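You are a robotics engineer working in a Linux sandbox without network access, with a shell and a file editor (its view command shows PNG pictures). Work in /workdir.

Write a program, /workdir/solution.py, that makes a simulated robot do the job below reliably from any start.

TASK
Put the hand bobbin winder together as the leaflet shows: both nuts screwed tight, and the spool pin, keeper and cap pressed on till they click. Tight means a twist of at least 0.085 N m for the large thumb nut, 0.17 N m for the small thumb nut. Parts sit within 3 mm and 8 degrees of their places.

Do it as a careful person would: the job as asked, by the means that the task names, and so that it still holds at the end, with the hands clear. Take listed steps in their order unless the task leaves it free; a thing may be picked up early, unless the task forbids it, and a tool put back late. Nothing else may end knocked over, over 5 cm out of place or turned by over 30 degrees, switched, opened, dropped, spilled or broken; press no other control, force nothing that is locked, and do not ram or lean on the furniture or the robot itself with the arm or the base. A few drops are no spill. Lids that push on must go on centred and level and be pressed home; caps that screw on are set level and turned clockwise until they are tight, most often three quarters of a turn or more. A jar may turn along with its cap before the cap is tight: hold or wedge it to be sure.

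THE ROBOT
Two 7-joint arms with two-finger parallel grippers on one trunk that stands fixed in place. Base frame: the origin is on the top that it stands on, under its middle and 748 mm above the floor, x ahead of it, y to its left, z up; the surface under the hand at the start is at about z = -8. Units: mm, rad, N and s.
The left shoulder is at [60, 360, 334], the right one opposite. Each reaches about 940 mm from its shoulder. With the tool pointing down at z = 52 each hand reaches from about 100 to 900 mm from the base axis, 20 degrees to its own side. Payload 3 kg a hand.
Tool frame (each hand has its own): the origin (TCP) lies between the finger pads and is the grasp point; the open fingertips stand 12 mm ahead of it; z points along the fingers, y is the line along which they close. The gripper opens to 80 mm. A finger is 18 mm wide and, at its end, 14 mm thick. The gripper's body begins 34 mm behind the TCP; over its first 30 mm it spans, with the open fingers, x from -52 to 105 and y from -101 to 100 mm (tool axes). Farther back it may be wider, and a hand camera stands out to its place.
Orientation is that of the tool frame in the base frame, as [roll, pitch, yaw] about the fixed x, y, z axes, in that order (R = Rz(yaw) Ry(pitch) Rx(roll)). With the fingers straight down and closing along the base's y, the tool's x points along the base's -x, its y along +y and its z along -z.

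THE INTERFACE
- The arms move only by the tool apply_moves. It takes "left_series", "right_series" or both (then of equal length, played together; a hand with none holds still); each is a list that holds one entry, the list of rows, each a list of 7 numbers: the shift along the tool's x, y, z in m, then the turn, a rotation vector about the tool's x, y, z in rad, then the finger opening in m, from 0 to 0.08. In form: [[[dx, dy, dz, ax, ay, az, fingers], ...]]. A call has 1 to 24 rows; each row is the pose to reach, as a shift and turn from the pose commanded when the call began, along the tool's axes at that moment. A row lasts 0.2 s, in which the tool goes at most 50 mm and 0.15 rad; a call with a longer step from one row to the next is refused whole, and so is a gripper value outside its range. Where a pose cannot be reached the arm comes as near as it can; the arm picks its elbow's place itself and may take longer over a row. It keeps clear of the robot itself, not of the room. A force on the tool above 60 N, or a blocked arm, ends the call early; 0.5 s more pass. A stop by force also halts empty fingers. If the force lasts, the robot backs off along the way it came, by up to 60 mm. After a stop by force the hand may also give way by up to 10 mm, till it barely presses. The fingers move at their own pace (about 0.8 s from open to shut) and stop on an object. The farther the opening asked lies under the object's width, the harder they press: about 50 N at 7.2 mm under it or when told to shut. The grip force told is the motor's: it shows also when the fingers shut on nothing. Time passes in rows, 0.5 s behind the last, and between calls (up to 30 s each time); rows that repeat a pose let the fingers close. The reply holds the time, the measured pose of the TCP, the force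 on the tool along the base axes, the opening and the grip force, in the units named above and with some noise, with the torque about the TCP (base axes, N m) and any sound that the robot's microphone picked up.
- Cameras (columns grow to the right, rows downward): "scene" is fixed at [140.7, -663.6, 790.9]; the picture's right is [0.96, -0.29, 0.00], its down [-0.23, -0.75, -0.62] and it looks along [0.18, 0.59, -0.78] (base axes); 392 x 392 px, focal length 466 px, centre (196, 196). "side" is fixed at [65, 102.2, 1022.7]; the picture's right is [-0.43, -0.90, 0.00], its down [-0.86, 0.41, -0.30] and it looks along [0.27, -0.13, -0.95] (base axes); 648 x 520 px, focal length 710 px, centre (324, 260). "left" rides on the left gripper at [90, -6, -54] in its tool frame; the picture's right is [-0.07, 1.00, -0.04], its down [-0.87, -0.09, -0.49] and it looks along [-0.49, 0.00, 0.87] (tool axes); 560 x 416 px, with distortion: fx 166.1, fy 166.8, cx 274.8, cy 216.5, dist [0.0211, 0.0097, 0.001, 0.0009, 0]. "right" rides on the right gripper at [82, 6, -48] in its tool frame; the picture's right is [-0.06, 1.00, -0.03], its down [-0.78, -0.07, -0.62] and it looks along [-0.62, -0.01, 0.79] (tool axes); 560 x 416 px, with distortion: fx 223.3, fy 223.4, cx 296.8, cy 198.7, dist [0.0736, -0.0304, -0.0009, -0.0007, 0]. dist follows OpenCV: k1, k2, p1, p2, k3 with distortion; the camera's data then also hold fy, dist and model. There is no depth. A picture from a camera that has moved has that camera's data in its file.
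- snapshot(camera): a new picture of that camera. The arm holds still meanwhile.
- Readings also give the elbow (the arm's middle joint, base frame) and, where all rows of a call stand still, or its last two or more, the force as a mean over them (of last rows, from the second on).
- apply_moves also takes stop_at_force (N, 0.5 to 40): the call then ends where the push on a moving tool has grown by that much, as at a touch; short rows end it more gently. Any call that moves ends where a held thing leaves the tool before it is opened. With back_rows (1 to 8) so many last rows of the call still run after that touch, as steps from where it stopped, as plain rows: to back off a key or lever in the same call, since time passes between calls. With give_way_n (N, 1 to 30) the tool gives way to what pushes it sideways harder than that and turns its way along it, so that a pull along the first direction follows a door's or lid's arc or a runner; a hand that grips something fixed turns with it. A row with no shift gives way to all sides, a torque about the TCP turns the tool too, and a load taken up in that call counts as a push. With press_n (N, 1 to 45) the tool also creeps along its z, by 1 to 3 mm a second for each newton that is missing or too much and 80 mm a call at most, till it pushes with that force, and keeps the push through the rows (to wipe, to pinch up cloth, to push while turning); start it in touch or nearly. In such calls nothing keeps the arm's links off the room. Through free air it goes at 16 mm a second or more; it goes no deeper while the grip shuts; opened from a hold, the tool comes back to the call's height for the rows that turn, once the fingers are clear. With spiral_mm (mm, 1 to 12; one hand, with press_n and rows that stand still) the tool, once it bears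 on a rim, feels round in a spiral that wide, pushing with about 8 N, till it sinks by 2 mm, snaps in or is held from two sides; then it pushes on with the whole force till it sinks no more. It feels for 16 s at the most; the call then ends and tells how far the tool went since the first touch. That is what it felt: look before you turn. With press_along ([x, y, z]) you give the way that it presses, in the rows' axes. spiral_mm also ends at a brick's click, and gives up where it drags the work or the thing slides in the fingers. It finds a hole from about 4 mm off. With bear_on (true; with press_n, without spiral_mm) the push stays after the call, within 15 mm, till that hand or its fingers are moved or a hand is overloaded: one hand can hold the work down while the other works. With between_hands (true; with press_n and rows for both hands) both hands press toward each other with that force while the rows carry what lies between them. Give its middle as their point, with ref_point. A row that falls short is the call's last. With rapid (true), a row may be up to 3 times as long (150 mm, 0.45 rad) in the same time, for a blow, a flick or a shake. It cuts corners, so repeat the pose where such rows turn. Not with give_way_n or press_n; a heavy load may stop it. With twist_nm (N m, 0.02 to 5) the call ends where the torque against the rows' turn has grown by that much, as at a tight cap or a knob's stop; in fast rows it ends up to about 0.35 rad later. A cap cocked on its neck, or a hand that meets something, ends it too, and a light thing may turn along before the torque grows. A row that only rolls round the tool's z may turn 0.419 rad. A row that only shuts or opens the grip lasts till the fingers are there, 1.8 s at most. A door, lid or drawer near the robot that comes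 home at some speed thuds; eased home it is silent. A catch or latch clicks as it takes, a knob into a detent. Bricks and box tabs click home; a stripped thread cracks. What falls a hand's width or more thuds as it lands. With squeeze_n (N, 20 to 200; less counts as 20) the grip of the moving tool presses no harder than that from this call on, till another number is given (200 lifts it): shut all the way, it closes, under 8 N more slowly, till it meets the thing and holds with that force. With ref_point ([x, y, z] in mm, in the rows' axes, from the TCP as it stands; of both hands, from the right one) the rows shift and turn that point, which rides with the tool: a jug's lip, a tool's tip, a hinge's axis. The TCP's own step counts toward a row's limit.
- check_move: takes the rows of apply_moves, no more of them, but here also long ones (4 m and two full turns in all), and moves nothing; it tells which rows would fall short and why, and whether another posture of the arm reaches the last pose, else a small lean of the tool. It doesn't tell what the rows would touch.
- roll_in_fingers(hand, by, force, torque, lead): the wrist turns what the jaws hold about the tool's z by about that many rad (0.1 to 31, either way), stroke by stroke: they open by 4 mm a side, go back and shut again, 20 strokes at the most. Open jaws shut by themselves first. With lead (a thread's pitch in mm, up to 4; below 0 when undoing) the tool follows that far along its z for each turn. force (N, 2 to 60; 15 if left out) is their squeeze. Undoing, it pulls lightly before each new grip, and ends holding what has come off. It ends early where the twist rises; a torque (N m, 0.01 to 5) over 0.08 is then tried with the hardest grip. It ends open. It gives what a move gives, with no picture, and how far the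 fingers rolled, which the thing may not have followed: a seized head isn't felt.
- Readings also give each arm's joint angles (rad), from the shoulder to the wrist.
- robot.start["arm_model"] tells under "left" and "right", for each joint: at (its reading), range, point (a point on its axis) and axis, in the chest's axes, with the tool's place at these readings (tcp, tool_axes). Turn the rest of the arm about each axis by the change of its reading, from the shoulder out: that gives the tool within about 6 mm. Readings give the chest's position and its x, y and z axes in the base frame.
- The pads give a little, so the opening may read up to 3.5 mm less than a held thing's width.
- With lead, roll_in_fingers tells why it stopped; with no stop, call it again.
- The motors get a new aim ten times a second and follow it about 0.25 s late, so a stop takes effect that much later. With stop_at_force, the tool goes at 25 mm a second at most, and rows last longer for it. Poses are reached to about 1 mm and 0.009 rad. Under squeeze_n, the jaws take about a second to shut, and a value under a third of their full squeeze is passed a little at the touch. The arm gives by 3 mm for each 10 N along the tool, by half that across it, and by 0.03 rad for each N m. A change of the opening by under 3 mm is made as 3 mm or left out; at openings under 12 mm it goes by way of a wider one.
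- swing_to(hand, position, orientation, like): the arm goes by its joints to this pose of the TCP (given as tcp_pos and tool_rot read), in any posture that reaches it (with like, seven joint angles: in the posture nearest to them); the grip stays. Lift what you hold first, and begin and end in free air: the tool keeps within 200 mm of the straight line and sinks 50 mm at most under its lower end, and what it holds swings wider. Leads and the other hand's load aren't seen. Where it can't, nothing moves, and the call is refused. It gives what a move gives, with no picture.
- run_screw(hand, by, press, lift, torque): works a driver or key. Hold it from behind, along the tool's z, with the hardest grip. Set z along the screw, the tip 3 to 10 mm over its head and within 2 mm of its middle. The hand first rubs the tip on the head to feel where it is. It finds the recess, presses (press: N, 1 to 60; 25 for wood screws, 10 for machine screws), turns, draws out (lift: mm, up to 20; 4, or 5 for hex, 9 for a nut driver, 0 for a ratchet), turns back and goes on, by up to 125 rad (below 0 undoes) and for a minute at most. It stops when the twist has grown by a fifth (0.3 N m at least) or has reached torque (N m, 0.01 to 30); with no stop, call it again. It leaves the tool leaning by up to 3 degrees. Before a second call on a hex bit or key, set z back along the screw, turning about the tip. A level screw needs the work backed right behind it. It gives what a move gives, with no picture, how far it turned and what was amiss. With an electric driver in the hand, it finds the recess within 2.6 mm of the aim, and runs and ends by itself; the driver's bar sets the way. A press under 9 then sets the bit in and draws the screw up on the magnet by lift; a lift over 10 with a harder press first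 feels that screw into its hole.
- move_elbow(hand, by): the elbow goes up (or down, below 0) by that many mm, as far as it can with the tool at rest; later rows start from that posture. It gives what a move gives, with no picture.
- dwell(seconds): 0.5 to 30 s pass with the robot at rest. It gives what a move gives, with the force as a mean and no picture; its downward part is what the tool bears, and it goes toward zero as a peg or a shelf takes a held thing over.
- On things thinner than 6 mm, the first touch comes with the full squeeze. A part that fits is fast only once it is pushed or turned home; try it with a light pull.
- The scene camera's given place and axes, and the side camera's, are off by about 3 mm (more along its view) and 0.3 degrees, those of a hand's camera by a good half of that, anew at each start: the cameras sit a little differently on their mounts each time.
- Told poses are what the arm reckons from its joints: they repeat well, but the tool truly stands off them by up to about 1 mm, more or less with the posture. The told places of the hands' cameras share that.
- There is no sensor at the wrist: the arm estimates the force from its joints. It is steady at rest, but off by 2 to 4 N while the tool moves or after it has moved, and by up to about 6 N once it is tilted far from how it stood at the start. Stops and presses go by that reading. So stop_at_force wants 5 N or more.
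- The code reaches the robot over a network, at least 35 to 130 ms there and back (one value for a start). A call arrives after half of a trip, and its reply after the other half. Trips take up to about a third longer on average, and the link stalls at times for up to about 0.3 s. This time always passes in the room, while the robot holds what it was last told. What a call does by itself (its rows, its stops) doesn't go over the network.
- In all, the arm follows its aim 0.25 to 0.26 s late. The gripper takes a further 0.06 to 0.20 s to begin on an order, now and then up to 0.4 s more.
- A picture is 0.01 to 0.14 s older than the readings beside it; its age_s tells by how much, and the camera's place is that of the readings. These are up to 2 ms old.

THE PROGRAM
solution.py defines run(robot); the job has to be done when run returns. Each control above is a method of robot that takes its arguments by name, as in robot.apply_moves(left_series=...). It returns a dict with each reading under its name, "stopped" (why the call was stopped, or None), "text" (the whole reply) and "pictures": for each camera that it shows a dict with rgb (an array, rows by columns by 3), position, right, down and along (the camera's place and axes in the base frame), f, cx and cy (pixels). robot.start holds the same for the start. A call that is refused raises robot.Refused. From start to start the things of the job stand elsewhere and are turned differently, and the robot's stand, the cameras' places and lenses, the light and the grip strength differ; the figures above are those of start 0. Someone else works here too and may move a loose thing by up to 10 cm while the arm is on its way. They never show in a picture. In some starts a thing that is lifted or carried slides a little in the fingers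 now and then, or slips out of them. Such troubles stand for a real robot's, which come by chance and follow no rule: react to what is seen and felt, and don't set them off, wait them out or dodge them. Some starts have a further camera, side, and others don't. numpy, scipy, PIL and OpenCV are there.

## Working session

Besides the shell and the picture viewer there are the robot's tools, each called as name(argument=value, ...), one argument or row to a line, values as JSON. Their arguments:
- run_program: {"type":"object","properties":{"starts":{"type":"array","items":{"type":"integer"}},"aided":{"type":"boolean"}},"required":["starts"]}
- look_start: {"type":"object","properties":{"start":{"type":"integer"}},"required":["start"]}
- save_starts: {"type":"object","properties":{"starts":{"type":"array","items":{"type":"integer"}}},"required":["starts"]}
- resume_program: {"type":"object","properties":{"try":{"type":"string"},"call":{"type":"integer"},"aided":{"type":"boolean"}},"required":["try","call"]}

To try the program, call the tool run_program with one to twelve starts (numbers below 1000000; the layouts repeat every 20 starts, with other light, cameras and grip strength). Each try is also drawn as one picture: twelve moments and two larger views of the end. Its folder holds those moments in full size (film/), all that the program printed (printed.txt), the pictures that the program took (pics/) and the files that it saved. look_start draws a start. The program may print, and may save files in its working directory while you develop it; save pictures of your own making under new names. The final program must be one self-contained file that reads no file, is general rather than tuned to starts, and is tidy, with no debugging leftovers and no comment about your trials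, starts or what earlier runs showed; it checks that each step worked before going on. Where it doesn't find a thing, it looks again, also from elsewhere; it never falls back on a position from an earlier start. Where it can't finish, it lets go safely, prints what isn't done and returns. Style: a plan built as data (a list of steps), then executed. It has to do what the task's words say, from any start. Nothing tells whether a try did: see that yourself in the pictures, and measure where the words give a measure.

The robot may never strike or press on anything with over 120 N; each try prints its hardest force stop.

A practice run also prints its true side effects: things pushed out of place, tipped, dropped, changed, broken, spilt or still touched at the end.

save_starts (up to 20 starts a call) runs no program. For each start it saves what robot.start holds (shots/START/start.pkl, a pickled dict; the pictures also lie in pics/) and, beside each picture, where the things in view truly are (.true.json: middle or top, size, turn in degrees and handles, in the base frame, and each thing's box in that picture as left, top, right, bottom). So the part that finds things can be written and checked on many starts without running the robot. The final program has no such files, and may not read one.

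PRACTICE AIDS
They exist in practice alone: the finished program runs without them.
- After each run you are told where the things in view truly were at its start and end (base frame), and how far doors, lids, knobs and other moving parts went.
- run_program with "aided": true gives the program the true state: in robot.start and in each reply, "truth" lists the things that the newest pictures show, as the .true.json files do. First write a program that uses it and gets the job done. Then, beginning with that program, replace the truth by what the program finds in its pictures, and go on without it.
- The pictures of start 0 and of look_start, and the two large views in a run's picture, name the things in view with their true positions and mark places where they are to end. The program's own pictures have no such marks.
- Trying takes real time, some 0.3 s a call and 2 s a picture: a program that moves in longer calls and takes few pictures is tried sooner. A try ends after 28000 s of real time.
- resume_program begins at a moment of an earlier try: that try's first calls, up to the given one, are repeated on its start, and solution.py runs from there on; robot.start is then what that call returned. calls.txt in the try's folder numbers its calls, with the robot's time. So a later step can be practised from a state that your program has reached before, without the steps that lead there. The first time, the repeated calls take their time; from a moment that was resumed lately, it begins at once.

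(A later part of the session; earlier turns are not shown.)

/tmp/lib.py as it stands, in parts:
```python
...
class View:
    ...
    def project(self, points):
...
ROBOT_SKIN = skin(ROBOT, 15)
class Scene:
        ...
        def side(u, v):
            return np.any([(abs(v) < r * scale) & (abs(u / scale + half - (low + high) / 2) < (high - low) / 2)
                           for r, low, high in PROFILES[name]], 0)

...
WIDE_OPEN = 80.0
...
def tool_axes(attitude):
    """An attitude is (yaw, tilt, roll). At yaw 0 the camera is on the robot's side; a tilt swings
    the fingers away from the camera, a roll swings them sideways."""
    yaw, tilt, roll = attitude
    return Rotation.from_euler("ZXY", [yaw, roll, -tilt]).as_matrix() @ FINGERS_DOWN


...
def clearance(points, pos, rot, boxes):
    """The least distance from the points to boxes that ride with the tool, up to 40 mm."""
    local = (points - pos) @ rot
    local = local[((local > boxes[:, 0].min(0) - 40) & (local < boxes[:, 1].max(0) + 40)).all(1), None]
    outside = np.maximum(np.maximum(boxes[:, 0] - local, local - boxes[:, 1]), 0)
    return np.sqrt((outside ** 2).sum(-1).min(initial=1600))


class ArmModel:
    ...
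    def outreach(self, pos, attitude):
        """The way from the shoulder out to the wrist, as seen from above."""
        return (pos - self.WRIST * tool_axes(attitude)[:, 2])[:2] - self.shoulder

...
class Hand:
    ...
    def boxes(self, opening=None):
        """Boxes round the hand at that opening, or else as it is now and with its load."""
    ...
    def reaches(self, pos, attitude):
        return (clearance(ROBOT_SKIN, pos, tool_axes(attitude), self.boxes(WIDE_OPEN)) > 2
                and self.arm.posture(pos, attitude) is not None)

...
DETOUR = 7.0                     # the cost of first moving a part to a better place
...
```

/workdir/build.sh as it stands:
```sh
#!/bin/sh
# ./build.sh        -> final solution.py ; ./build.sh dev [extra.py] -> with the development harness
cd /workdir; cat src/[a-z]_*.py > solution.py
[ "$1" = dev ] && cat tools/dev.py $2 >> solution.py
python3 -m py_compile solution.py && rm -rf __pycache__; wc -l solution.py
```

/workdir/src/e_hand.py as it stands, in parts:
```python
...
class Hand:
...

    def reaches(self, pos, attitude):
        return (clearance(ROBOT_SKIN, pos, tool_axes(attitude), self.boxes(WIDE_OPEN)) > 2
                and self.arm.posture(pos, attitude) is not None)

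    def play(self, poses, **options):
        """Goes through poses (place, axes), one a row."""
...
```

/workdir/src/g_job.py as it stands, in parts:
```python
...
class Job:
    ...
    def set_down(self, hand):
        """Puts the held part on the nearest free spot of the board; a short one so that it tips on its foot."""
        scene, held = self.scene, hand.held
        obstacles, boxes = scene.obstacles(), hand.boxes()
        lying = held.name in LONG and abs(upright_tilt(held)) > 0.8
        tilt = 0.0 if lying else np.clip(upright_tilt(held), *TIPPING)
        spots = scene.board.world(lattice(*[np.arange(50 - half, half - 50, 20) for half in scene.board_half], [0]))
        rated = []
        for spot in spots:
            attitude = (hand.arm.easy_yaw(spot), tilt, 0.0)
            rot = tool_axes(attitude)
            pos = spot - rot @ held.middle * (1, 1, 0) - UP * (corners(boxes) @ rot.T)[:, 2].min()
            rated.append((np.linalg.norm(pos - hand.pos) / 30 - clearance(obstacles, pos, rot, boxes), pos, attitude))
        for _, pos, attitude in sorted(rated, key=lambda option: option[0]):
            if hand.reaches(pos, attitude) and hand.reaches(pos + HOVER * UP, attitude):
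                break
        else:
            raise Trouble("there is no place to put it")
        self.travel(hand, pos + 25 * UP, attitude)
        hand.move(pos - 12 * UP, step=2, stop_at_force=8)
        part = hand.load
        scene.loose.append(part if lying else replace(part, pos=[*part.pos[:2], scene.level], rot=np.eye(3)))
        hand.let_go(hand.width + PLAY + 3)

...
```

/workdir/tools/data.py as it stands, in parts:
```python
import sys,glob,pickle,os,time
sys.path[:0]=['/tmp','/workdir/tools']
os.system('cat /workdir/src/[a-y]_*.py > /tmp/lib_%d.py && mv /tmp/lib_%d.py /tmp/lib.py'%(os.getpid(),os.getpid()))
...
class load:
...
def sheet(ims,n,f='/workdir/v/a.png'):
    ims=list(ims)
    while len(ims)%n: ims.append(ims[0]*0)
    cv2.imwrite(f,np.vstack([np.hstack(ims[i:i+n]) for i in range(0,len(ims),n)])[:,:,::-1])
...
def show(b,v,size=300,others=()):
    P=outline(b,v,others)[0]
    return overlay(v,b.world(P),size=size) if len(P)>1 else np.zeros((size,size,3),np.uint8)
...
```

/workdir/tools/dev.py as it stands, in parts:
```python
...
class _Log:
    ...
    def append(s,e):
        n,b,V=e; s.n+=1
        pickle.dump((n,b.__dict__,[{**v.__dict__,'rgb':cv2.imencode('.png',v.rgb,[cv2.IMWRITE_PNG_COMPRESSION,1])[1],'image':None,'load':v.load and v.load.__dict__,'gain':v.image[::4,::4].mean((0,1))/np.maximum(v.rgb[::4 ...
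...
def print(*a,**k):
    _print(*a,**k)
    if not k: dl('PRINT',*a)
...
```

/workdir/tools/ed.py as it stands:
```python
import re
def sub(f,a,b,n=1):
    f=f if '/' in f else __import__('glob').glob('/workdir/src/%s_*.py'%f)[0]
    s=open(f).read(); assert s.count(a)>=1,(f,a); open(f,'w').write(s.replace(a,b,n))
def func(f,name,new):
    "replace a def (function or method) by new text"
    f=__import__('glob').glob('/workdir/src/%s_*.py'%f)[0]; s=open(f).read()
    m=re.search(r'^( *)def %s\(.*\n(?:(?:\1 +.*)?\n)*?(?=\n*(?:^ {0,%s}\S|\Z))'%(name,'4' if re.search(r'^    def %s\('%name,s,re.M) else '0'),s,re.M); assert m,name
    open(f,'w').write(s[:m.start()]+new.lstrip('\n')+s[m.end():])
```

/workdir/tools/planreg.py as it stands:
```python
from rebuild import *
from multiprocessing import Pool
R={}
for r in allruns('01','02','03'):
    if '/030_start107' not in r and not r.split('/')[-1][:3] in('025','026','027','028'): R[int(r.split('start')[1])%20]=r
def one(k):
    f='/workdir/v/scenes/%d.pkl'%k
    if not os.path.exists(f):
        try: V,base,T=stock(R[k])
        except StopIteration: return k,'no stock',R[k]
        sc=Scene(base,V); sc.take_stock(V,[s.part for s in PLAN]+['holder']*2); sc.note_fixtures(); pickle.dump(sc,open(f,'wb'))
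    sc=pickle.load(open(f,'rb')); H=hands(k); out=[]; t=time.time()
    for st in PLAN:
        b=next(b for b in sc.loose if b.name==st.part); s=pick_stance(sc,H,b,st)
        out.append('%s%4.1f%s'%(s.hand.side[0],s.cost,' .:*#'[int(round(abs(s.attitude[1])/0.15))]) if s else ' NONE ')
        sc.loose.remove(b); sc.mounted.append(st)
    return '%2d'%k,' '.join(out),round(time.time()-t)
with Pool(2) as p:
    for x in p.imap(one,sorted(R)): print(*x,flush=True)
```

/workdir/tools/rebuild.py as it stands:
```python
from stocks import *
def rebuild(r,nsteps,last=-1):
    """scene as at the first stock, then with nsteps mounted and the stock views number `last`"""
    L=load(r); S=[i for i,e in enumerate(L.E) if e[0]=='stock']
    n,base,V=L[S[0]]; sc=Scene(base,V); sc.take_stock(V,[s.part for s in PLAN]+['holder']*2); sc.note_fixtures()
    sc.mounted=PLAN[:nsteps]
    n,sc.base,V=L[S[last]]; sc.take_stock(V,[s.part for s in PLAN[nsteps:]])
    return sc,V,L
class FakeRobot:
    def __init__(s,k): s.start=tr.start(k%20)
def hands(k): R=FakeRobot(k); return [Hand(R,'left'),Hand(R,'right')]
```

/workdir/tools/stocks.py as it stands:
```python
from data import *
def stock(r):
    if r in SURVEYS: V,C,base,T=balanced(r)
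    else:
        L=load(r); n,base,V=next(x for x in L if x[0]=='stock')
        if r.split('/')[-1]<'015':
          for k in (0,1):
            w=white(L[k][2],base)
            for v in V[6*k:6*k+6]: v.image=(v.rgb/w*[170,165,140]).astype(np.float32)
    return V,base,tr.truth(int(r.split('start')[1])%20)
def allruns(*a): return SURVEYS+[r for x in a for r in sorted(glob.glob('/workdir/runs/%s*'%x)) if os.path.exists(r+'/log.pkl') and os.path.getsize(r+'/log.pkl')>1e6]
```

```bash
cd /workdir && python3 - <<'E'
import sys; sys.path.insert(0,'/workdir/tools')
from ed import *
def s2(f,a,b):
    try: sub(f,a,b)
    except AssertionError as e: print('skip',str(e)[:80])
s2('e','''    def reaches(self, pos, attitude):
        return (clearance(ROBOT_SKIN, pos, tool_axes(attitude), self.boxes(WIDE_OPEN)) > 2
''','''    def reaches(self, pos, attitude):
        from_other_shoulder = self.arm.outreach(pos, attitude) + (0, 2 * self.arm.shoulder[1])
        return (np.linalg.norm(from_other_shoulder) > min(400 * abs(attitude[1]), 290)
                and clearance(ROBOT_SKIN, pos, tool_axes(attitude), self.boxes(WIDE_OPEN)) > 2
''')
s2('g','''            rated.append((np.linalg.norm(pos - hand.pos) / 30 - clearance(obstacles, pos, rot, boxes), pos, attitude))
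''','''            effort = np.linalg.norm(pos - hand.pos) / 20 + max(-hand.arm.sign * pos[1], 0) / 10
            rated.append((effort - clearance(obstacles, pos, rot, boxes), pos, attitude))
''')
E
./py < tools/planreg.py > /tmp/pr.txt; cat /tmp/pr.txt | awk '{print}' | grep -n "NONE\|[5-9]\.[0-9]\|[0-9][0-9]\.[0-9]"; sed -n 16p /tmp/pr.txt; time ./py pin 100 < tools/mc.py
```

```text
15 r 1.3  l 2.5  r 2.2  l 2.1  r 2.2  l 3.1. l 3.2. l 3.9. l 4.5. l 1.2  l 1.4  r 1.3  4
6 spool pin [531. 236.] [-241.   13.] None ('left', 12, array([-1. ,  0.3,  0. ]), array([26.79, 64.67,  0.  ])) 9
72 spool pin [195. 427.] [-385. -277.] None None 9
real	0m28.674s
user	0m54.411s
sys	0m0.280s
```

```bash
cd /workdir && time ./py all 300 < tools/mc.py; time ./py corner 100 < tools/mc.py
```

```text
126 long-arm bobbin [269. 380.] [-410. -234.] None ('right', 14, array([2.28, 0.  , 0.  ]), array([-24.75,  24.75,   0.  ])) 10
266 bobbin keeper [507. 258.] [-265.   -9.] None ('left', 11, array([-0.61,  0.  ,  0.  ]), array([24.75, 24.75,  0.  ])) 5
275 long-arm bobbin [ 198. -410.] [ 374. -268.] None None 8
19 tension spring [497.  71.] [-178.  -30.] None ('left', 13, array([-0.77,  0.3 ,  0.  ]), array([-64.67,  26.79,   0.  ])) 10
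33 spool cap [574. 313.] [-241.   13.] None None 3
36 bobbin keeper [ 571. -193.] [231.  11.] None None 4
38 long-arm bobbin [587. 258.] [-245.   12.] None ('left', 12, array([-0.98,  0.3 ,  0.  ]), array([13.39, 32.34,  0.  ])) 5
57 large thumb nut [545. 244.] [-234.    0.] None ('left', 14, array([ 1.38, -0.6 ,  0.  ]), array([26.79, 64.67,  0.  ])) 4
68 bobbin keeper [488. 295.] [-278.   -9.] None ('left', 10, array([-1.14,  0.  ,  0.  ]), array([32.34, 13.39,  0.  ])) 5
88 tension spring [491. 274.] [-257.   -7.] None ('left', 13, array([ 1.62, -0.3 ,  0.  ]), array([13.39, 32.34,  0.  ])) 4
real	0m46.182s
user	1m30.553s
sys	0m0.323s

real	0m27.988s
user	0m53.132s
sys	0m0.184s
```

```bash
cd /workdir
rm -f runs/0[0-2]*/pics/*.png.bak; ./build.sh dev
```

```text
1868 solution.py
```

run_program(
  starts=[280,281,282,283,284,285,286,287],
)

```text
start 280: the program ran to its end; ended at 1381 s after 726 calls; force stops 0; side effects: none; picture: runs/061_start280/film.png
truly, at the start (base frame, mm): crank wheel middle [407.0, -228.0, 18.0], turned -138.0 degrees; drive spindle middle [514.0, 28.0, 32.0], turned 117.0 degrees; long-arm bobbin middle [312.0, 328.0, 6.0], turned -178.0 degrees; tension disc middle [390.0, 201.0, 14.0], turned -95.0 degrees; tension disc middle [398.0, 266.0, 14.0], turned -110.0 degrees; tension spring middle [372.0, -394.0, 8.0], turned 97.0 degrees; large spool middle [463.0, 53.0, 30.0], turned -29.0 degrees; large thumb nut middle [297.0, -402.0, 8.0], turned 39.0 degrees; bobbin keeper middle [320.0, 147.0, 8.0], turned 4.0 degrees; small thumb nut middle [305.0, -222.0, 8.0], turned -100.0 degrees; spool pin middle [542.0, 225.0, 7.0], turned -73.0 degrees; spool cap middle [442.0, -392.0, 9.0], turned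 42.0 degrees; bobbin winder leaflet middle [636.0, -60.0, 124.0], turned -97.0 degrees; project board middle [363.0, -39.0, 5.0], turned -96.0 degrees; winder base middle [331.0, -35.0, 37.0], turned -96.0 degrees
truly, at the end (base frame, mm): crank wheel middle [328.0, -81.0, 51.0], turned 106.0 degrees; drive spindle middle [308.0, -20.0, 52.0], turned 74.0 degrees; long-arm bobbin middle [308.0, -20.0, 68.0], turned 178.0 degrees; tension disc middle [307.0, 43.0, 36.0], turned -109.0 degrees; tension disc middle [307.0, 44.0, 40.0], turned -135.0 degrees; tension spring middle [307.0, 44.0, 50.0], turned 150.0 degrees; large spool middle [371.0, 41.0, 72.0], turned -3.0 degrees; large thumb nut middle [328.0, -80.0, 68.0], turned -107.0 degrees; bobbin keeper middle [308.0, -20.0, 81.0], turned 9.0 degrees; small thumb nut middle [307.0, 44.0, 64.0], turned -145.0 degrees; spool pin middle [371.0, 41.0, 67.0], turned -44.0 degrees; spool cap middle [371.0, 41.0, 109.0], turned 99.0 degrees
The winder is put together.
confirmed 12 real 1676 cpu 73 mem 257

start 281: the program ran to its end; ended at 1380 s after 689 calls; force stops 0; side effects: none; picture: runs/061_start281/film.png
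truly, at the start (base frame, mm): crank wheel middle [388.0, -160.0, 22.0], turned -123.0 degrees; drive spindle middle [441.0, -33.0, 36.0], turned 71.0 degrees; long-arm bobbin middle [290.0, -308.0, 10.0], turned -60.0 degrees; tension disc middle [308.0, 297.0, 19.0], turned 102.0 degrees; tension disc middle [306.0, 362.0, 19.0], turned -69.0 degrees; tension spring middle [430.0, 345.0, 13.0], turned 110.0 degrees; large spool middle [427.0, 208.0, 34.0], turned 139.0 degrees; large thumb nut middle [306.0, -142.0, 12.0], turned -10.0 degrees; bobbin keeper middle [496.0, -318.0, 3.0], turned 2.0 degrees; small thumb nut middle [416.0, 403.0, 12.0], turned -81.0 degrees; spool pin middle [331.0, 468.0, 13.0], turned 82.0 degrees; spool cap middle [346.0, -308.0, 13.0], turned -11.0 degrees; bobbin winder leaflet middle [580.0, 117.0, 128.0], turned -88.0 degrees; project board middle [318.0, 56.0, 9.0], turned -88.0 degrees; winder base middle [286.0, 55.0, 41.0], turned -88.0 degrees
truly, at the end (base frame, mm): crank wheel middle [289.0, 12.0, 55.0], turned -177.0 degrees; drive spindle middle [262.0, 69.0, 56.0], turned 162.0 degrees; long-arm bobbin middle [262.0, 69.0, 72.0], turned -1.0 degrees; tension disc middle [253.0, 132.0, 44.0], turned -100.0 degrees; tension disc middle [253.0, 132.0, 40.0], turned 99.0 degrees; tension spring middle [253.0, 133.0, 54.0], turned 11.0 degrees; large spool middle [315.0, 138.0, 76.0], turned 86.0 degrees; large thumb nut middle [289.0, 12.0, 72.0], turned -18.0 degrees; bobbin keeper middle [262.0, 69.0, 85.0], turned 106.0 degrees; small thumb nut middle [253.0, 132.0, 68.0], turned -75.0 degrees; spool pin middle [316.0, 137.0, 72.0], turned 107.0 degrees; spool cap middle [316.0, 137.0, 113.0], turned 15.0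 degrees; laundry tub middle [555.0, -840.0, 33.0], turned -84.0 degrees
The winder is put together.
confirmed 12 real 1567 cpu 72 mem 257

start 282: the program ran to its end; ended at 1390 s after 705 calls; force stops 0; side effects: none; picture: runs/061_start282/film.png
truly, at the start (base frame, mm): crank wheel middle [474.0, -138.0, 23.0], turned -55.0 degrees; drive spindle middle [492.0, -25.0, 37.0], turned -103.0 degrees; long-arm bobbin middle [486.0, 387.0, 11.0], turned -70.0 degrees; tension disc middle [378.0, 292.0, 19.0], turned -72.0 degrees; tension disc middle [374.0, 358.0, 19.0], turned 99.0 degrees; tension spring middle [531.0, -349.0, 13.0], turned -40.0 degrees; large spool middle [494.0, 267.0, 35.0], turned -94.0 degrees; large thumb nut middle [376.0, -320.0, 12.0], turned -124.0 degrees; bobbin keeper middle [378.0, 401.0, 13.0], turned -17.0 degrees; small thumb nut middle [529.0, -262.0, 12.0], turned -28.0 degrees; spool pin middle [296.0, 396.0, 18.0], turned 162.0 degrees; spool cap middle [460.0, -294.0, 14.0], turned 40.0 degrees; bobbin winder leaflet middle [667.0, 80.0, 129.0], turned -86.0 degrees; project board middle [395.0, 46.0, 10.0], turned -86.0 degrees; winder base middle [362.0, 43.0, 42.0], turned -86.0 degrees
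truly, at the end (base frame, mm): crank wheel middle [368.0, -4.0, 56.0], turned 133.0 degrees; drive spindle middle [337.0, 53.0, 58.0], turned -119.0 degrees; long-arm bobbin middle [338.0, 53.0, 74.0], turned -87.0 degrees; tension disc middle [324.0, 117.0, 41.0], turned -11.0 degrees; tension disc middle [324.0, 116.0, 46.0], turned 149.0 degrees; tension spring middle [324.0, 116.0, 56.0], turned 19.0 degrees; large spool middle [389.0, 125.0, 78.0], turned -128.0 degrees; large thumb nut middle [369.0, -4.0, 75.0], turned 118.0 degrees; bobbin keeper middle [337.0, 53.0, 87.0], turned -14.0 degrees; small thumb nut middle [324.0, 117.0, 70.0], turned -20.0 degrees; spool pin middle [388.0, 126.0, 74.0], turned -96.0 degrees; spool cap middle [389.0, 126.0, 116.0], turned 87.0 degrees
The winder is put together.
confirmed 12 real 1588 cpu 85 mem 257

start 283: the program ran to its end; ended at 1332 s after 682 calls; force stops 0; side effects: none; picture: runs/061_start283/film.png
truly, at the start (base frame, mm): crank wheel middle [396.0, -235.0, 28.0], turned -110.0 degrees; drive spindle middle [400.0, 64.0, 42.0], turned -28.0 degrees; long-arm bobbin middle [293.0, 361.0, 15.0], turned 29.0 degrees; tension disc middle [333.0, 253.0, 24.0], turned -84.0 degrees; tension disc middle [333.0, 321.0, 24.0], turned -83.0 degrees; tension spring middle [278.0, 192.0, 17.0], turned 71.0 degrees; large spool middle [470.0, 1.0, 40.0], turned -23.0 degrees; large thumb nut middle [502.0, -258.0, 7.0], turned 18.0 degrees; bobbin keeper middle [497.0, -303.0, 7.0], turned 105.0 degrees; small thumb nut middle [286.0, -172.0, 16.0], turned 51.0 degrees; spool pin middle [472.0, 370.0, 16.0], turned -174.0 degrees; spool cap middle [342.0, -365.0, 18.0],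 turned -14.0 degrees; bobbin winder leaflet middle [605.0, -1.0, 133.0], turned -91.0 degrees; project board middle [330.0, 2.0, 14.0], turned -91.0 degrees; winder base middle [296.0, 3.0, 47.0], turned -91.0 degrees
truly, at the end (base frame, mm): crank wheel middle [299.0, -45.0, 61.0], turned 62.0 degrees; drive spindle middle [275.0, 16.0, 63.0], turned -11.0 degrees; long-arm bobbin middle [275.0, 16.0, 80.0], turned 29.0 degrees; tension disc middle [269.0, 81.0, 51.0], turned 65.0 degrees; tension disc middle [270.0, 81.0, 46.0], turned -13.0 degrees; tension spring middle [270.0, 82.0, 61.0], turned 91.0 degrees; large spool middle [336.0, 83.0, 83.0], turned 63.0 degrees; large thumb nut middle [299.0, -45.0, 80.0], turned -138.0 degrees; bobbin keeper middle [275.0, 16.0, 93.0], turned -153.0 degrees; small thumb nut middle [269.0, 82.0, 75.0], turned 15.0 degrees; spool pin middle [335.0, 83.0, 79.0], turned 148.0 degrees; spool cap middle [335.0, 83.0, 122.0], turned 10.0 degrees; laundry tub middle [521.0, -905.0, 38.0], turned -87.0 degrees
The winder is put together.
confirmed 12 real 1486 cpu 66 mem 257

start 284: the program ran to its end; ended at 1394 s after 702 calls; force stops 0; side effects: none; picture: runs/061_start284/film.png
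truly, at the start (base frame, mm): crank wheel middle [492.0, -90.0, 28.0], turned -133.0 degrees; drive spindle middle [478.0, 149.0, 42.0], turned 17.0 degrees; long-arm bobbin middle [302.0, -272.0, 15.0], turned 26.0 degrees; tension disc middle [394.0, 303.0, 24.0], turned -98.0 degrees; tension disc middle [396.0, 372.0, 24.0], turned -91.0 degrees; tension spring middle [525.0, -300.0, 17.0], turned 72.0 degrees; large spool middle [512.0, 78.0, 40.0], turned 179.0 degrees; large thumb nut middle [313.0, -149.0, 16.0], turned -14.0 degrees; bobbin keeper middle [449.0, 437.0, 17.0], turned 13.0 degrees; small thumb nut middle [411.0, 416.0, 16.0], turned 30.0 degrees; spool pin middle [327.0, 337.0, 22.0], turned 148.0 degrees; spool cap middle [527.0, -199.0, 18.0], turned -155.0 degrees; bobbin winder leaflet middle [664.0, 43.0, 132.0], turned -91.0 degrees; project board middle [389.0, 49.0, 14.0], turned -91.0 degrees; winder base middle [355.0, 50.0, 48.0], turned -91.0 degrees
truly, at the end (base frame, mm): crank wheel middle [357.0, 2.0, 62.0], turned 97.0 degrees; drive spindle middle [330.0, 63.0, 63.0], turned 14.0 degrees; long-arm bobbin middle [330.0, 63.0, 81.0], turned 70.0 degrees; tension disc middle [324.0, 129.0, 46.0], turned -38.0 degrees; tension disc middle [323.0, 130.0, 51.0], turned -100.0 degrees; tension spring middle [324.0, 129.0, 61.0], turned 125.0 degrees; large spool middle [390.0, 133.0, 84.0], turned 142.0 degrees; large thumb nut middle [357.0, 1.0, 81.0], turned 164.0 degrees; bobbin keeper middle [330.0, 63.0, 94.0], turned -57.0 degrees; small thumb nut middle [323.0, 129.0, 76.0], turned -137.0 degrees; spool pin middle [390.0, 133.0, 80.0], turned -65.0 degrees; spool cap middle [390.0, 133.0, 123.0], turned -103.0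 degrees; laundry tub middle [569.0, -860.0, 34.0], turned -87.0 degrees
The winder is put together.
confirmed 12 real 1608 cpu 96 mem 257

start 285: the program ran to its end; ended at 1707 s after 947 calls; force stops 0; side effects: none; picture: runs/061_start285/film.png
truly, at the start (base frame, mm): crank wheel middle [514.0, -248.0, 23.0], turned 72.0 degrees; drive spindle middle [514.0, 28.0, 37.0], turned 4.0 degrees; long-arm bobbin middle [451.0, 322.0, 10.0], turned -14.0 degrees; tension disc middle [377.0, 187.0, 19.0], turned -67.0 degrees; tension disc middle [369.0, 256.0, 19.0], turned 96.0 degrees; tension spring middle [359.0, 324.0, 13.0], turned 150.0 degrees; large spool middle [529.0, -132.0, 35.0], turned -174.0 degrees; large thumb nut middle [350.0, -422.0, 12.0], turned -43.0 degrees; bobbin keeper middle [549.0, -411.0, 12.0], turned 124.0 degrees; small thumb nut middle [384.0, -269.0, 12.0], turned -22.0 degrees; spool pin middle [513.0, 231.0, 18.0], turned -98.0 degrees; spool cap middle [446.0, -429.0, 13.0], turned -95.0 degrees; bobbin winder leaflet middle [679.0, -35.0, 128.0], turned -83.0 degrees; project board middle [406.0, -66.0, 9.0], turned -83.0 degrees; winder base middle [372.0, -70.0, 43.0], turned -83.0 degrees
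truly, at the end (base frame, mm): crank wheel middle [382.0, -118.0, 58.0], turned 96.0 degrees; drive spindle middle [347.0, -61.0, 59.0], turned -74.0 degrees; long-arm bobbin middle [346.0, -61.0, 76.0], turned -19.0 degrees; tension disc middle [330.0, 5.0, 42.0], turned -91.0 degrees; tension disc middle [330.0, 3.0, 47.0], turned 112.0 degrees; tension spring middle [330.0, 4.0, 57.0], turned -136.0 degrees; large spool middle [397.0, 16.0, 80.0], turned -129.0 degrees; large thumb nut middle [382.0, -119.0, 76.0], turned -104.0 degrees; bobbin keeper middle [347.0, -61.0, 89.0], turned -127.0 degrees; small thumb nut middle [330.0, 4.0, 72.0], turned -167.0 degrees; spool pin middle [396.0, 17.0, 75.0], turned 108.0 degrees; spool cap middle [396.0, 17.0, 119.0], turned -36.0 degrees; door lever middle [720.0, 857.0, 276.0], turned to -0.0 degrees (shut 0.0, open 40.0)
truly, parts that move: door lever turns from 0 (shut) to 40 (open) degrees: -0 at the start, -0 to -0 on the way, -0 at the end
drive spindle: it slipped out of the fingers
drive spindle: it slipped out of the fingers
bobbin keeper: it slipped out of the fingers
The winder is put together.
confirmed 12 real 1880 cpu 89 mem 258

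start 286: the program ran to its end; ended at 1136 s after 545 calls; force stops 0; side effects: handwinder keeper was dropped, not set down; picture: runs/061_start286/film.png
truly, at the start (base frame, mm): crank wheel middle [454.0, -252.0, 24.0], turned -55.0 degrees; drive spindle middle [494.0, 58.0, 37.0], turned 119.0 degrees; long-arm bobbin middle [452.0, -396.0, 11.0], turned 31.0 degrees; tension disc middle [350.0, 210.0, 20.0], turned -93.0 degrees; tension disc middle [343.0, 276.0, 20.0], turned 77.0 degrees; tension spring middle [477.0, -323.0, 14.0], turned -148.0 degrees; large spool middle [443.0, 35.0, 35.0], turned 171.0 degrees; large thumb nut middle [498.0, -406.0, 13.0], turned -148.0 degrees; bobbin keeper middle [277.0, 304.0, 13.0], turned -153.0 degrees; small thumb nut middle [491.0, 229.0, 13.0], turned 37.0 degrees; spool pin middle [454.0, 348.0, 18.0], turned 66.0 degrees; spool cap middle [320.0, -345.0, 14.0], turned -33.0 degrees; bobbin winder leaflet middle [636.0, 6.0, 129.0], turned -84.0 degrees; project board middle [375.0, -35.0, 10.0], turned -84.0 degrees; winder base middle [342.0, -38.0, 43.0], turned -84.0 degrees
truly, at the end (base frame, mm): crank wheel middle [350.0, -87.0, 57.0], turned -61.0 degrees; drive spindle middle [316.0, -31.0, 58.0], turned 73.0 degrees; long-arm bobbin middle [316.0, -31.0, 75.0], turned 109.0 degrees; tension disc middle [350.0, 210.0, 20.0], turned -93.0 degrees; tension disc middle [343.0, 276.0, 20.0], turned 77.0 degrees; tension spring middle [477.0, -323.0, 14.0], turned -148.0 degrees; large spool middle [443.0, 35.0, 35.0], turned 171.0 degrees; large thumb nut middle [349.0, -87.0, 75.0], turned -81.0 degrees; bobbin keeper middle [352.0, -20.0, 33.0], turned -126.0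 degrees; small thumb nut middle [491.0, 229.0, 13.0], turned 37.0 degrees; spool pin middle [456.0, 347.0, 18.0], turned 25.0 degrees; spool cap middle [320.0, -345.0, 14.0], turned -33.0 degrees
truly, parts that move: door lever turns from 0 (shut) to 40 (open) degrees: -0 at the start, -0 to -0 on the way, -0 at the end
bobbin keeper: it is not seen at its place
bobbin keeper: no hand can get at it
bobbin keeper: no hand can get at it
bobbin keeper: no hand can get at it
bobbin keeper: no hand can get at it
bobbin keeper: no hand can get at it
bobbin keeper: no hand can get at it
Stopped: the bobbin keeper could not be put on. Not done: bobbin keeper, tension disc, tension disc, tension spring, small thumb nut, spool pin, large spool, spool cap
confirmed 4 real 1112 cpu 192 mem 259

start 287: the program ran to its end; ended at 1423 s after 726 calls; force stops 0; side effects: none; picture: runs/061_start287/film.png
truly, at the start (base frame, mm): crank wheel middle [444.0, -250.0, 21.0], turned 76.0 degrees; drive spindle middle [405.0, 71.0, 35.0], turned 154.0 degrees; long-arm bobbin middle [409.0, -424.0, 8.0], turned 113.0 degrees; tension disc middle [386.0, 180.0, 17.0], turned -111.0 degrees; tension disc middle [392.0, 248.0, 17.0], turned -101.0 degrees; tension spring middle [304.0, 161.0, 11.0], turned 122.0 degrees; large spool middle [482.0, -86.0, 33.0], turned 102.0 degrees; large thumb nut middle [315.0, -231.0, 10.0], turned 68.0 degrees; bobbin keeper middle [286.0, -394.0, 10.0], turned -145.0 degrees; small thumb nut middle [512.0, 257.0, 10.0], turned -131.0 degrees; spool pin middle [349.0, 337.0, 12.0], turned 105.0 degrees; spool cap middle [339.0, -449.0, 11.0], turned 61.0 degrees; bobbin winder leaflet middle [638.0, -95.0, 126.0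], turned -95.0 degrees; project board middle [364.0, -72.0, 7.0], turned -95.0 degrees; winder base middle [330.0, -69.0, 41.0], turned -95.0 degrees
truly, at the end (base frame, mm): crank wheel middle [329.0, -117.0, 55.0], turned 165.0 degrees; drive spindle middle [307.0, -55.0, 56.0], turned 169.0 degrees; long-arm bobbin middle [307.0, -55.0, 73.0], turned -174.0 degrees; tension disc middle [304.0, 12.0, 39.0], turned -102.0 degrees; tension disc middle [304.0, 12.0, 44.0], turned -138.0 degrees; tension spring middle [304.0, 12.0, 54.0], turned 57.0 degrees; large spool middle [370.0, 11.0, 77.0], turned -138.0 degrees; large thumb nut middle [329.0, -117.0, 73.0], turned -18.0 degrees; bobbin keeper middle [307.0, -55.0, 86.0], turned -154.0 degrees; small thumb nut middle [304.0, 12.0, 69.0], turned -12.0 degrees; spool pin middle [370.0, 11.0, 72.0], turned -108.0 degrees; spool cap middle [370.0, 11.0, 116.0], turned 163.0 degrees
The winder is put together.
confirmed 12 real 1651 cpu 68 mem 257
```

```bash
cd /workdir && W=200 ./dv 061_start286 "STEP bobbin keeper" | grep -v swing_to | head -42
```

```text
 603 #275 STEP bobbin keeper
 610 #282 follow 32 bobbin keeper [275.68 304.46 12.43] [0.73 -0.22 -0.36] ax [0. 0. 1.] q 0.97 
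 610 #282 stance right [276.41 304.24 20.12] [2.04 -0. 0. ] cost 2.0
 625 #290 right {'squeeze_n': 200.0} [276.7,304.5,19.9] F [2.8,-1.3,3.3] M 0.26 w 12.5 
 625 #290 held [0.13 0. 14.63] tilt 0.002
 633 #297 fit 33 locate_base base d [0.15 0.21 -0.08] w [0. 0. -0.08] q 0.90 s 0.9516
 633 #297 sight_load 34 [0.01 0. 1.89]
 633 #297 fit 35 aim_at_post drive spindle d [0.32 -0.34 0.73] w [0.38 -0.03 0. ] q 0.80 
 644 #302 right [317.0,-31.1,97.8] F [0.3,-1.9,2.8] M 0.1 w 13.8 stopped by force
 644 #302 lowered [-11.75 -23.91 80.88] rest 80 [1.9 0. -0. ]
 646 #303 right {'press_n': 10} [316.7,-31.3,97.8] F [0.6,-1.9,8.3] M 0.13 w 13.8 
 647 #304 right {'press_n': 14} [316.8,-31.1,97.7] F [-1.7,-1.8,15.6] M 0.12 w 13.8 
 656 #312 fit 36 locate_base base d [-0.03 -0.08 0.03] w [0. 0. -0.04] q 0.92 s 0.9521
 656 #312 fit 37 <genexpr> bobbin keeper d [0.96 0.21 0.03] w [0. 0. 0.] q 0.27 
 656 #312 fit 38 <genexpr> bobbin keeper d [0.24 -0.34 1.08] w [0. 0. 0.] q 0.16 
 656 #312 fit 39 <genexpr> bobbin keeper d [-0.82 1.52 -1.68] w [0. 0. 0.] q 0.14 
 656 #312 fit 40 <genexpr> bobbin keeper d [-1.72 0.5 -0.26] w [0. 0. 0.] q 0.31 
 656 #312 PRINT bobbin keeper: it is not seen at its place
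 685 #328 fit 41 locate_base base d [0.23 0.53 0.74] w [0. 0. -0.17] q 0.85 s 0.9504
 685 #328 fit 42 <genexpr> bobbin keeper d [0.63 0.08 2. ] w [0. 0. 0.] q 0.18 
 685 #328 fit 43 <genexpr> bobbin keeper d [0.63 0.35 2.52] w [0. 0. 0.] q 0.18 
 685 #328 fit 44 <genexpr> bobbin keeper d [0.82 -1.75 -0.05] w [0. 0. 0.] q 0.23 
 685 #328 fit 45 <genexpr> bobbin keeper d [0.45 -1.58 -1.81] w [0. 0. 0.] q 0.19 
 685 #328 fit 46 <genexpr> bobbin keeper d [-0.66 -1.75 -3.92] w [0. 0. 0.] q 0.25 
 711 #342 fit 47 locate_base base d [0.14 -0.66 -0.61] w [0. 0. 0.2] q 0.92 s 0.9514
 711 #342 fit 48 <genexpr> bobbin keeper d [0.26 0.44 1.6 ] w [0. 0. 0.] q 0.20 
 711 #342 fit 49 <genexpr> bobbin keeper d [0.62 -0.05 1.35] w [0. 0. 0.] q 0.20 
 711 #342 fit 50 <genexpr> bobbin keeper d [0.14 0.19 -0.08] w [0. 0. 0.] q 0.19 
 711 #342 fit 51 <genexpr> bobbin keeper d [0.65 0.92 4.14] w [0. 0. 0.] q 0.19 
 711 #342 fit 52 <genexpr> bobbin keeper d [1.29 0.35 1.54] w [0. 0. 0.] q 0.23 
 768 #380 stock 53 8 of 8 [('pool cap',319,-345,14),('humb nut',490,229,12),('ge spool',442,35,35),('ion disc',342,276,20),('ion disc',349,210,20),('pool pin',453,348,18,'L'),('n spring',477,-323,13),
 833 #417 stock 54 8 of 8 [('pool cap',319,-345,14),('humb nut',490,229,12),('ge spool',442,35,35),('ion disc',342,276,20),('ion disc',349,210,20),('pool pin',453,348,18,'L'),('n spring',477,-323,13),
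 900 #453 stock 55 8 of 8 [('pool cap',319,-345,14),('humb nut',490,229,12),('ge spool',442,35,35),('ion disc',342,276,20),('ion disc',349,210,20),('pool pin',453,348,18,'L'),('n spring',477,-323,13),
 971 #492 stock 56 8 of 8 [('pool cap',319,-345,14),('humb nut',490,229,12),('ge spool',442,35,35),('ion disc',342,276,20),('ion disc',349,210,20),('pool pin',453,348,18,'L'),('n spring',477,-323,13),
1042 #530 stock 57 8 of 8 [('pool cap',319,-345,14),('humb nut',490,229,12),('ge spool',442,35,35),('ion disc',342,276,20),('ion disc',349,210,20),('pool pin',453,348,18,'L'),('n spring',477,-323,13),
1042 #530 PRINT bobbin keeper: no hand can get at it
1061 #533 PRINT bobbin keeper: no hand can get at it
1076 #535 PRINT bobbin keeper: no hand can get at it
1090 #537 PRINT bobbin keeper: no hand can get at it
1105 #539 PRINT bobbin keeper: no hand can get at it
1119 #541 PRINT bobbin keeper: no hand can get at it
1134 #543 PRINT Stopped: the bobbin keeper could not be put on. Not done: bobbin keeper,tension disc,tension disc,tension spring,small thumb nut,spool pin,large spool,spool cap
```

```bash
cd /workdir && grep -n "def " tools/data.py tools/stocks.py | head -20; sed -n '/STEP bobbin keeper/,/PRINT/p' runs/061_start286/dev.txt | cut -c1-220 | grep -v genexpr; sed -n 290,312p runs/061_start286/calls.txt | cut -c1-150
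```

```text
tools/data.py:8:def mkview(d):
tools/data.py:12:def mkbody(b): return Body(b['name'],b['pos'],b['rot'],b['scale'],b['rows'])
tools/data.py:14:    def __init__(s,r):
tools/data.py:21:    def __len__(s): return len(s.E)
tools/data.py:22:    def __getitem__(s,i):
tools/data.py:25:def survey(r):
tools/data.py:27:def sheet(ims,n,f='/workdir/v/a.png'):
tools/data.py:31:def crop(v,p,half,size=80):
tools/data.py:34:def overlay(v,P,pad=15,size=300):
tools/data.py:40:def show(b,v,size=300,others=()):
tools/data.py:43:def white(C,base):
tools/data.py:46:def balanced(r):
tools/stocks.py:2:def stock(r):
tools/stocks.py:11:def allruns(*a): return SURVEYS+[r for x in a for r in sorted(glob.glob('/workdir/runs/%s*'%x)) if os.path.exists(r+'/log.pkl') and os.path.getsize(r+'/log.pkl')>1e6]
 603 #275 STEP bobbin keeper
 610 #282   follow 32 bobbin keeper [275.68 304.46  12.43] [ 0.73 -0.22 -0.36] ax [0. 0. 1.] q 0.97 
 610 #282   stance right [276.41 304.24  20.12] [ 2.04 -0.    0.  ] cost 2.0
 625 #290     apply_moves right {'squeeze_n': 200.0} [276.7, 304.5, 19.9] F [2.8, -1.3, 3.3] M 0.26 w 12.5 
 625 #290   held [ 0.13  0.   14.63] tilt 0.002
 633 #297   fit 33 locate_base base d [ 0.15  0.21 -0.08] w [ 0.    0.   -0.08] q 0.90 s 0.9516
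 633 #297   sight_load 34 [0.01 0.   1.89]
 633 #297   fit 35 aim_at_post drive spindle d [ 0.32 -0.34  0.73] w [ 0.38 -0.03  0.  ] q 0.80 
 644 #302     apply_moves right  [317.0, -31.1, 97.8] F [0.3, -1.9, 2.8] M 0.1 w 13.8 stopped by force
 644 #302   lowered [-11.75 -23.91  80.88] rest 80 [ 1.9  0.  -0. ]
 646 #303     apply_moves right {'press_n': 10} [316.7, -31.3, 97.8] F [0.6, -1.9, 8.3] M 0.13 w 13.8 
 647 #304     apply_moves right {'press_n': 14} [316.8, -31.1, 97.7] F [-1.7, -1.8, 15.6] M 0.12 w 13.8 
 656 #312   fit 36 locate_base base d [-0.03 -0.08  0.03] w [ 0.    0.   -0.04] q 0.92 s 0.9521
 656 #312 PRINT bobbin keeper: it is not seen at its place
290 624.9 s apply_moves
291 626.5 s apply_moves
292 628.1 s apply_moves
293 630.5 s apply_moves
294 631.5 s apply_moves
295 631.7 s snapshot
296 633.0 s apply_moves
297 633.1 s snapshot
298 635.7 s apply_moves
299 637.6 s apply_moves
300 639.5 s apply_moves
301 641.4 s apply_moves
302 643.7 s apply_moves
303 645.5 s apply_moves
304 647.4 s apply_moves
305 648.8 s apply_moves
306 650.4 s apply_moves
307 651.7 s apply_moves
308 653.5 s apply_moves
309 654.8 s apply_moves
310 654.9 s snapshot
311 656.2 s apply_moves
312 656.3 s snapshot
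```

```bash
cd /workdir && sed -n 31,42p tools/data.py; ./py <<'E'
L=load('061_start286'); ims=[]
n,b,V=L[32]; ims+=[show(b,V[-1])]
n,b,V=L[34]; v=V[0]
n,_,V2=L[33]
for w in V2:
    ld=w.load; p=w.project(ld.middle).astype(int); im=cv2.resize(w.rgb[p[1]-50:p[1]+50,p[0]-50:p[0]+50],(300,300),interpolation=cv2.INTER_CUBIC); ims.append(im)
ims.append(show(b,v))
L2=load('061_start287')
i=[i for i,e in enumerate(L2.E) if e[0]=='load bobbin keeper'][0]; n,b2,V=L2[i]; w=V[0]; p=w.project(b2.middle).astype(int); ims.append(cv2.resize(w.rgb[p[1]-50:p[1]+50,p[0]-50:p[0]+50],(300,300),interpolation=cv2.INTER_CUBIC)); ims.append(show(b2,w))
n,_,V=L[36]
for w in V:
    p=w.project(np.array([330,-25,60])).astype(int); ims.append(cv2.resize(w.rgb[max(p[1]-90,0):p[1]+90,p[0]-90:p[0]+90],(300,300),interpolation=cv2.INTER_CUBIC))
sheet(ims,4)
E
```

```text
def crop(v,p,half,size=80):
    q=v.project(np.array(p,float)); k=size/(2*half*v.focal[0]/np.linalg.norm(p-v.pos))
    M=np.array([[k,0,size/2-k*q[0]],[0,k,size/2-k*q[1]]]); return cv2.warpAffine(v.rgb,M,(size,size),flags=cv2.INTER_CUBIC)[::-1,::-1].copy()
def overlay(v,P,pad=15,size=300):
    q=v.project(P); lo=q.min(0)-pad; hi=q.max(0)+pad; k=size/(hi-lo).max(); m=(lo+hi)/2
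    M=np.array([[k,0,size/2-k*m[0]],[0,k,size/2-k*m[1]]])
    im=cv2.warpAffine(v.rgb,M,(size,size),flags=cv2.INTER_CUBIC); im=(255*(im/255.)**0.75).astype(np.uint8)
    for p in q*k+M[:,2]: im[min(size-1,int(round(p[1]))),min(size-1,int(round(p[0])))]=(0,255,0)
    return im[::-1,::-1].copy()
def show(b,v,size=300,others=()):
    P=outline(b,v,others)[0]
    return overlay(v,b.world(P),size=size) if len(P)>1 else np.zeros((size,size,3),np.uint8)
```

View /workdir/v/a.png

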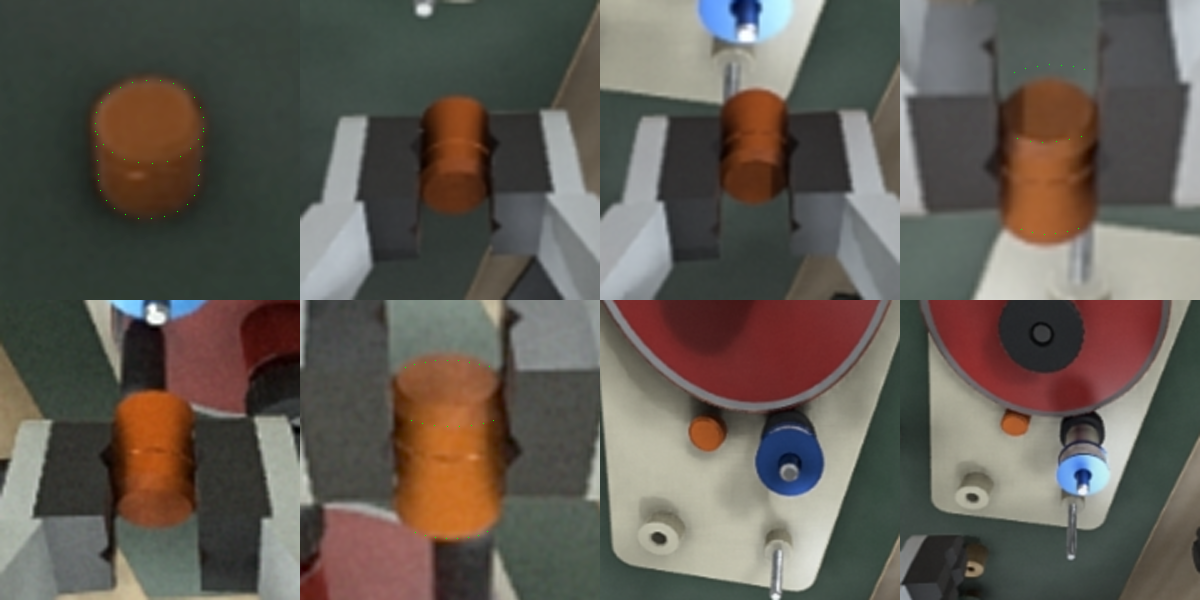

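```bash
cd /workdir && cat > tools/probe.py <<'E'
import numpy as np, cv2
def run(robot):
    def show(tag):
        r = robot.snapshot(camera="right")
        T = {t['name']: t for t in r['truth']}
        print(tag, r['right_tcp_pos'], r['right_grip_width'], [(n, np.round(T[n]['centre'], 1).tolist(), T[n]['tilt']) for n in ('bobbin keeper', 'drive spindle') if n in T])
        cv2.imwrite('probe_%s.png' % tag, r['pictures']['right']['rgb'][:, :, ::-1])
    show('a')
    for k, w in enumerate((0.016, 0.0245)):
        robot.apply_moves(right_series=[[[0, 0, 0, 0, 0, 0, w]] * 2]); show('b%d' % k)
    robot.dwell(seconds=1); show('c')
E
cp tools/probe.py solution.py
```

```text
(no output)
```

resume_program(
  try="061_start286",
  call=305,
  aided=true,
)

```text
start 286: the program crashed; ended at 649 s after 1 calls; force stops 0; side effects: handwinder keeper is still touched; picture: runs/062_start286/film.png
truly, at the start (base frame, mm): crank wheel middle [454.0, -252.0, 24.0], turned -55.0 degrees; drive spindle middle [494.0, 58.0, 37.0], turned 119.0 degrees; long-arm bobbin middle [452.0, -396.0, 11.0], turned 31.0 degrees; tension disc middle [350.0, 210.0, 20.0], turned -93.0 degrees; tension disc middle [343.0, 276.0, 20.0], turned 77.0 degrees; tension spring middle [477.0, -323.0, 14.0], turned -148.0 degrees; large spool middle [443.0, 35.0, 35.0], turned 171.0 degrees; large thumb nut middle [498.0, -406.0, 13.0], turned -148.0 degrees; bobbin keeper middle [277.0, 304.0, 13.0], turned -153.0 degrees; small thumb nut middle [491.0, 229.0, 13.0], turned 37.0 degrees; spool pin middle [454.0, 348.0, 18.0], turned 66.0 degrees; spool cap middle [320.0, -345.0, 14.0], turned -33.0 degrees; bobbin winder leaflet middle [636.0, 6.0, 129.0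], turned -84.0 degrees; project board middle [375.0, -35.0, 10.0], turned -84.0 degrees; winder base middle [342.0, -38.0, 43.0], turned -84.0 degrees
truly, at the end (base frame, mm): crank wheel middle [350.0, -87.0, 57.0], turned -61.0 degrees; drive spindle middle [317.0, -31.0, 58.0], turned 74.0 degrees; long-arm bobbin middle [317.0, -31.0, 75.0], turned 111.0 degrees; tension disc middle [350.0, 210.0, 20.0], turned -93.0 degrees; tension disc middle [343.0, 276.0, 20.0], turned 77.0 degrees; tension spring middle [477.0, -323.0, 14.0], turned -148.0 degrees; large spool middle [443.0, 35.0, 35.0], turned 171.0 degrees; large thumb nut middle [349.0, -87.0, 75.0], turned -81.0 degrees; bobbin keeper middle [317.0, -32.0, 91.0], turned -129.0 degrees; small thumb nut middle [491.0, 229.0, 13.0], turned 37.0 degrees; spool pin middle [456.0, 347.0, 18.0], turned 25.0 degrees; spool cap middle [320.0, -345.0, 14.0], turned -33.0 degrees; winder base middle [341.0, -40.0, 43.0], turned -85.0 degrees; project board middle [375.0, -35.0, 10.0], turned -84.0 degrees; bobbin winder leaflet middle [636.0, 6.0, 129.0], turned -84.0 degrees
Traceback (most recent call last):
  File "solution.py", line 8, in run
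    show('a')
    ~~~~^^^^^
  File "solution.py", line 6, in show
    print(tag, r['right_tcp_pos'], r['right_grip_width'], [(n, np.round(T[n]['centre'], 1).tolist(), T[n]['tilt']) for n in ('bobbin keeper', 'drive spindle') if n in T])
               ~^^^^^^^^^^^^^^^^^
KeyError: 'right_tcp_pos'
```

```bash
cd /workdir && sed -i "s/print(tag, r\['right_tcp_pos'\], r\['right_grip_width'\], /print(tag, robot.start['right_tcp_pos'], /" tools/probe.py && cp tools/probe.py solution.py; for r in runs/061* runs/05[078]* runs/04[79]*; do sed -n '/STEP bobbin keeper/,/STEP tension/p' $r/dev.txt | grep "squeeze_n': 200.0} .*w 1\|stopped by force\|lowered\|sight_load" | head -4 | sed 's/.*squeeze.* w /w /; s/.* w \(.*\) stopped.*/-> \1/; s/.*lowered \(\[[^]]*\]\).*/\1/; s/.*sight_load [0-9]* .* \([^ ]*\) *\]/sl \1/' | tr '\n' ' ' | sed 's/  */ /g'; echo ${r##*/}; done
```

```text
w 12.7 sl 0. -> 13.9 heard: snap | [-12.3 -24.94 78.47] 061_start280
w 12.2 sl 0. -> 13.9 [-13.27 -23.78 81.15] 061_start281
w 13.0 sl 0. -> 14.3 [-12.12 -23.57 80.16] 061_start282
w 12.8 sl 0. -> 14.5 [-12.42 -24.61 80.9 ] 061_start283
w 12.0 sl 0. -> 14.3 [-11.42 -23.91 80.53] 061_start284
w 13.8 w 13.8 sl 0. -> 14.8 061_start285
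w 12.5 sl 1.89 -> 13.8 [-11.75 -23.91 80.88] 061_start286
w 12.5 sl 0. -> 14.3 [-11.86 -24.74 80.31] 061_start287
w 11.8 sl 0. -> 13.9 heard: snap | [-12.36 -24.54 79.37] 050_start173
w 12.6 sl 0. -> 14.0 [-12.63 -24.55 79.1 ] 050_start175
w 12.0 sl 0. -> 14.4 [-12.13 -24.78 78.99] 050_start176
w 12.5 sl 0. -> 14.3 sl 0. 050_start177
w 13.3 sl 0. -> 14.9 [-12.09 -24.21 80.12] 050_start178
w 11.8 sl 0. -> 13.9 [-11.74 -24.49 78.93] 050_start179
w 12.6 sl 0. -> 14.1 [-12.1 -24.33 80.24] 050_start180
w 12.2 sl 0. -> 14.3 [-11.71 -23.9 79.62] 050_start187
w 12.9 sl 0. -> 14.3 [-12.72 -24.45 79.83] 057_start223
w 12.7 sl 0. -> 14.8 heard: snap | [-11.62 -24.6 78.76] 057_start228
w 12.4 sl 0. -> 14.3 [-11.99 -24.29 80.01] 057_start232
w 12.5 sl 0. -> 13.9 [-12.59 -24.9 79.86] 057_start235
w 13.0 sl 0. -> 14.4 [-11.35 -24.43 79.09] 057_start236
w 12.9 sl 0. -> 14.8 [-12.29 -24.92 79.52] 057_start238
w 12.7 sl 0. -> 14.0 [-12.49 -24.66 80.39] 057_start255
w 11.8 sl 0. -> 14.0 heard: snap | [-12.63 -25.06 78.26] 057_start275
w 11.8 sl 0. -> 13.9 [-12.72 -24.08 80.09] 058_start240
w 12.0 sl 0. -> 13.8 [-12.83 -24.33 80.43] 058_start241
w 12.3 sl 0. -> 14.3 [-12.05 -24.64 79.54] 058_start242
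w 13.2 sl 0. -> 14.6 [-11.56 -24.44 79.92] 058_start244
w 12.9 sl 0. -> 14.6 sl 0. 058_start245
w 12.8 sl 0. -> 14.1 [-12.32 -24.55 79.87] 058_start246
w 12.4 sl 0. -> 14.3 [-12.3 -24.67 78.95] 058_start247
w 13.4 sl 0. -> 14.3 [-11.74 -24.28 78.7 ] 058_start249
w 13.0 sl 0. -> 14.2 [-12.62 -24.35 80.19] 047_start153
w 12.2 sl 0. -> 13.8 [-11.5 -24.49 79.44] 047_start160
w 12.0 sl 0. -> 13.8 sl 0. 047_start161
w 12.6 sl 0. -> 14.4 [-11.59 -24.47 80.13] 047_start162
w 13.1 sl 0. -> 14.6 [-12.52 -24.65 80.05] 047_start163
w 13.2 sl 0. -> 14.4 [-12.02 -24.08 80.1 ] 047_start164
w 12.9 sl 0. -> 14.7 [-11.91 -24.37 79.73] 047_start165
w 12.2 sl 0. -> 14.3 [-12.88 -24.24 80.54] 047_start166
w 12.2 sl 0. -> 13.8 [-11.9 -24.26 79.48] 049_start160
w 12.4 sl 0. -> 14.3 sl 0. 049_start167
w 12.6 sl 0. -> 14.6 [-11.6 -24.55 80.11] 049_start168
w 12.4 sl 0. -> 14.1 [-10.92 -25.46 80.26] 049_start169
w 12.2 sl 0. -> 14.3 heard: snap | [-11.75 -24.69 78.96] 049_start170
w 13.0 sl 0. -> 14.0 sl 0. 049_start171
w 12.2 sl 0. -> 14.2 [-12.79 -24.64 80. ] 049_start172
w 13.0 sl 0. -> 14.3 [-12.34 -24.71 79.88] 049_start174
```

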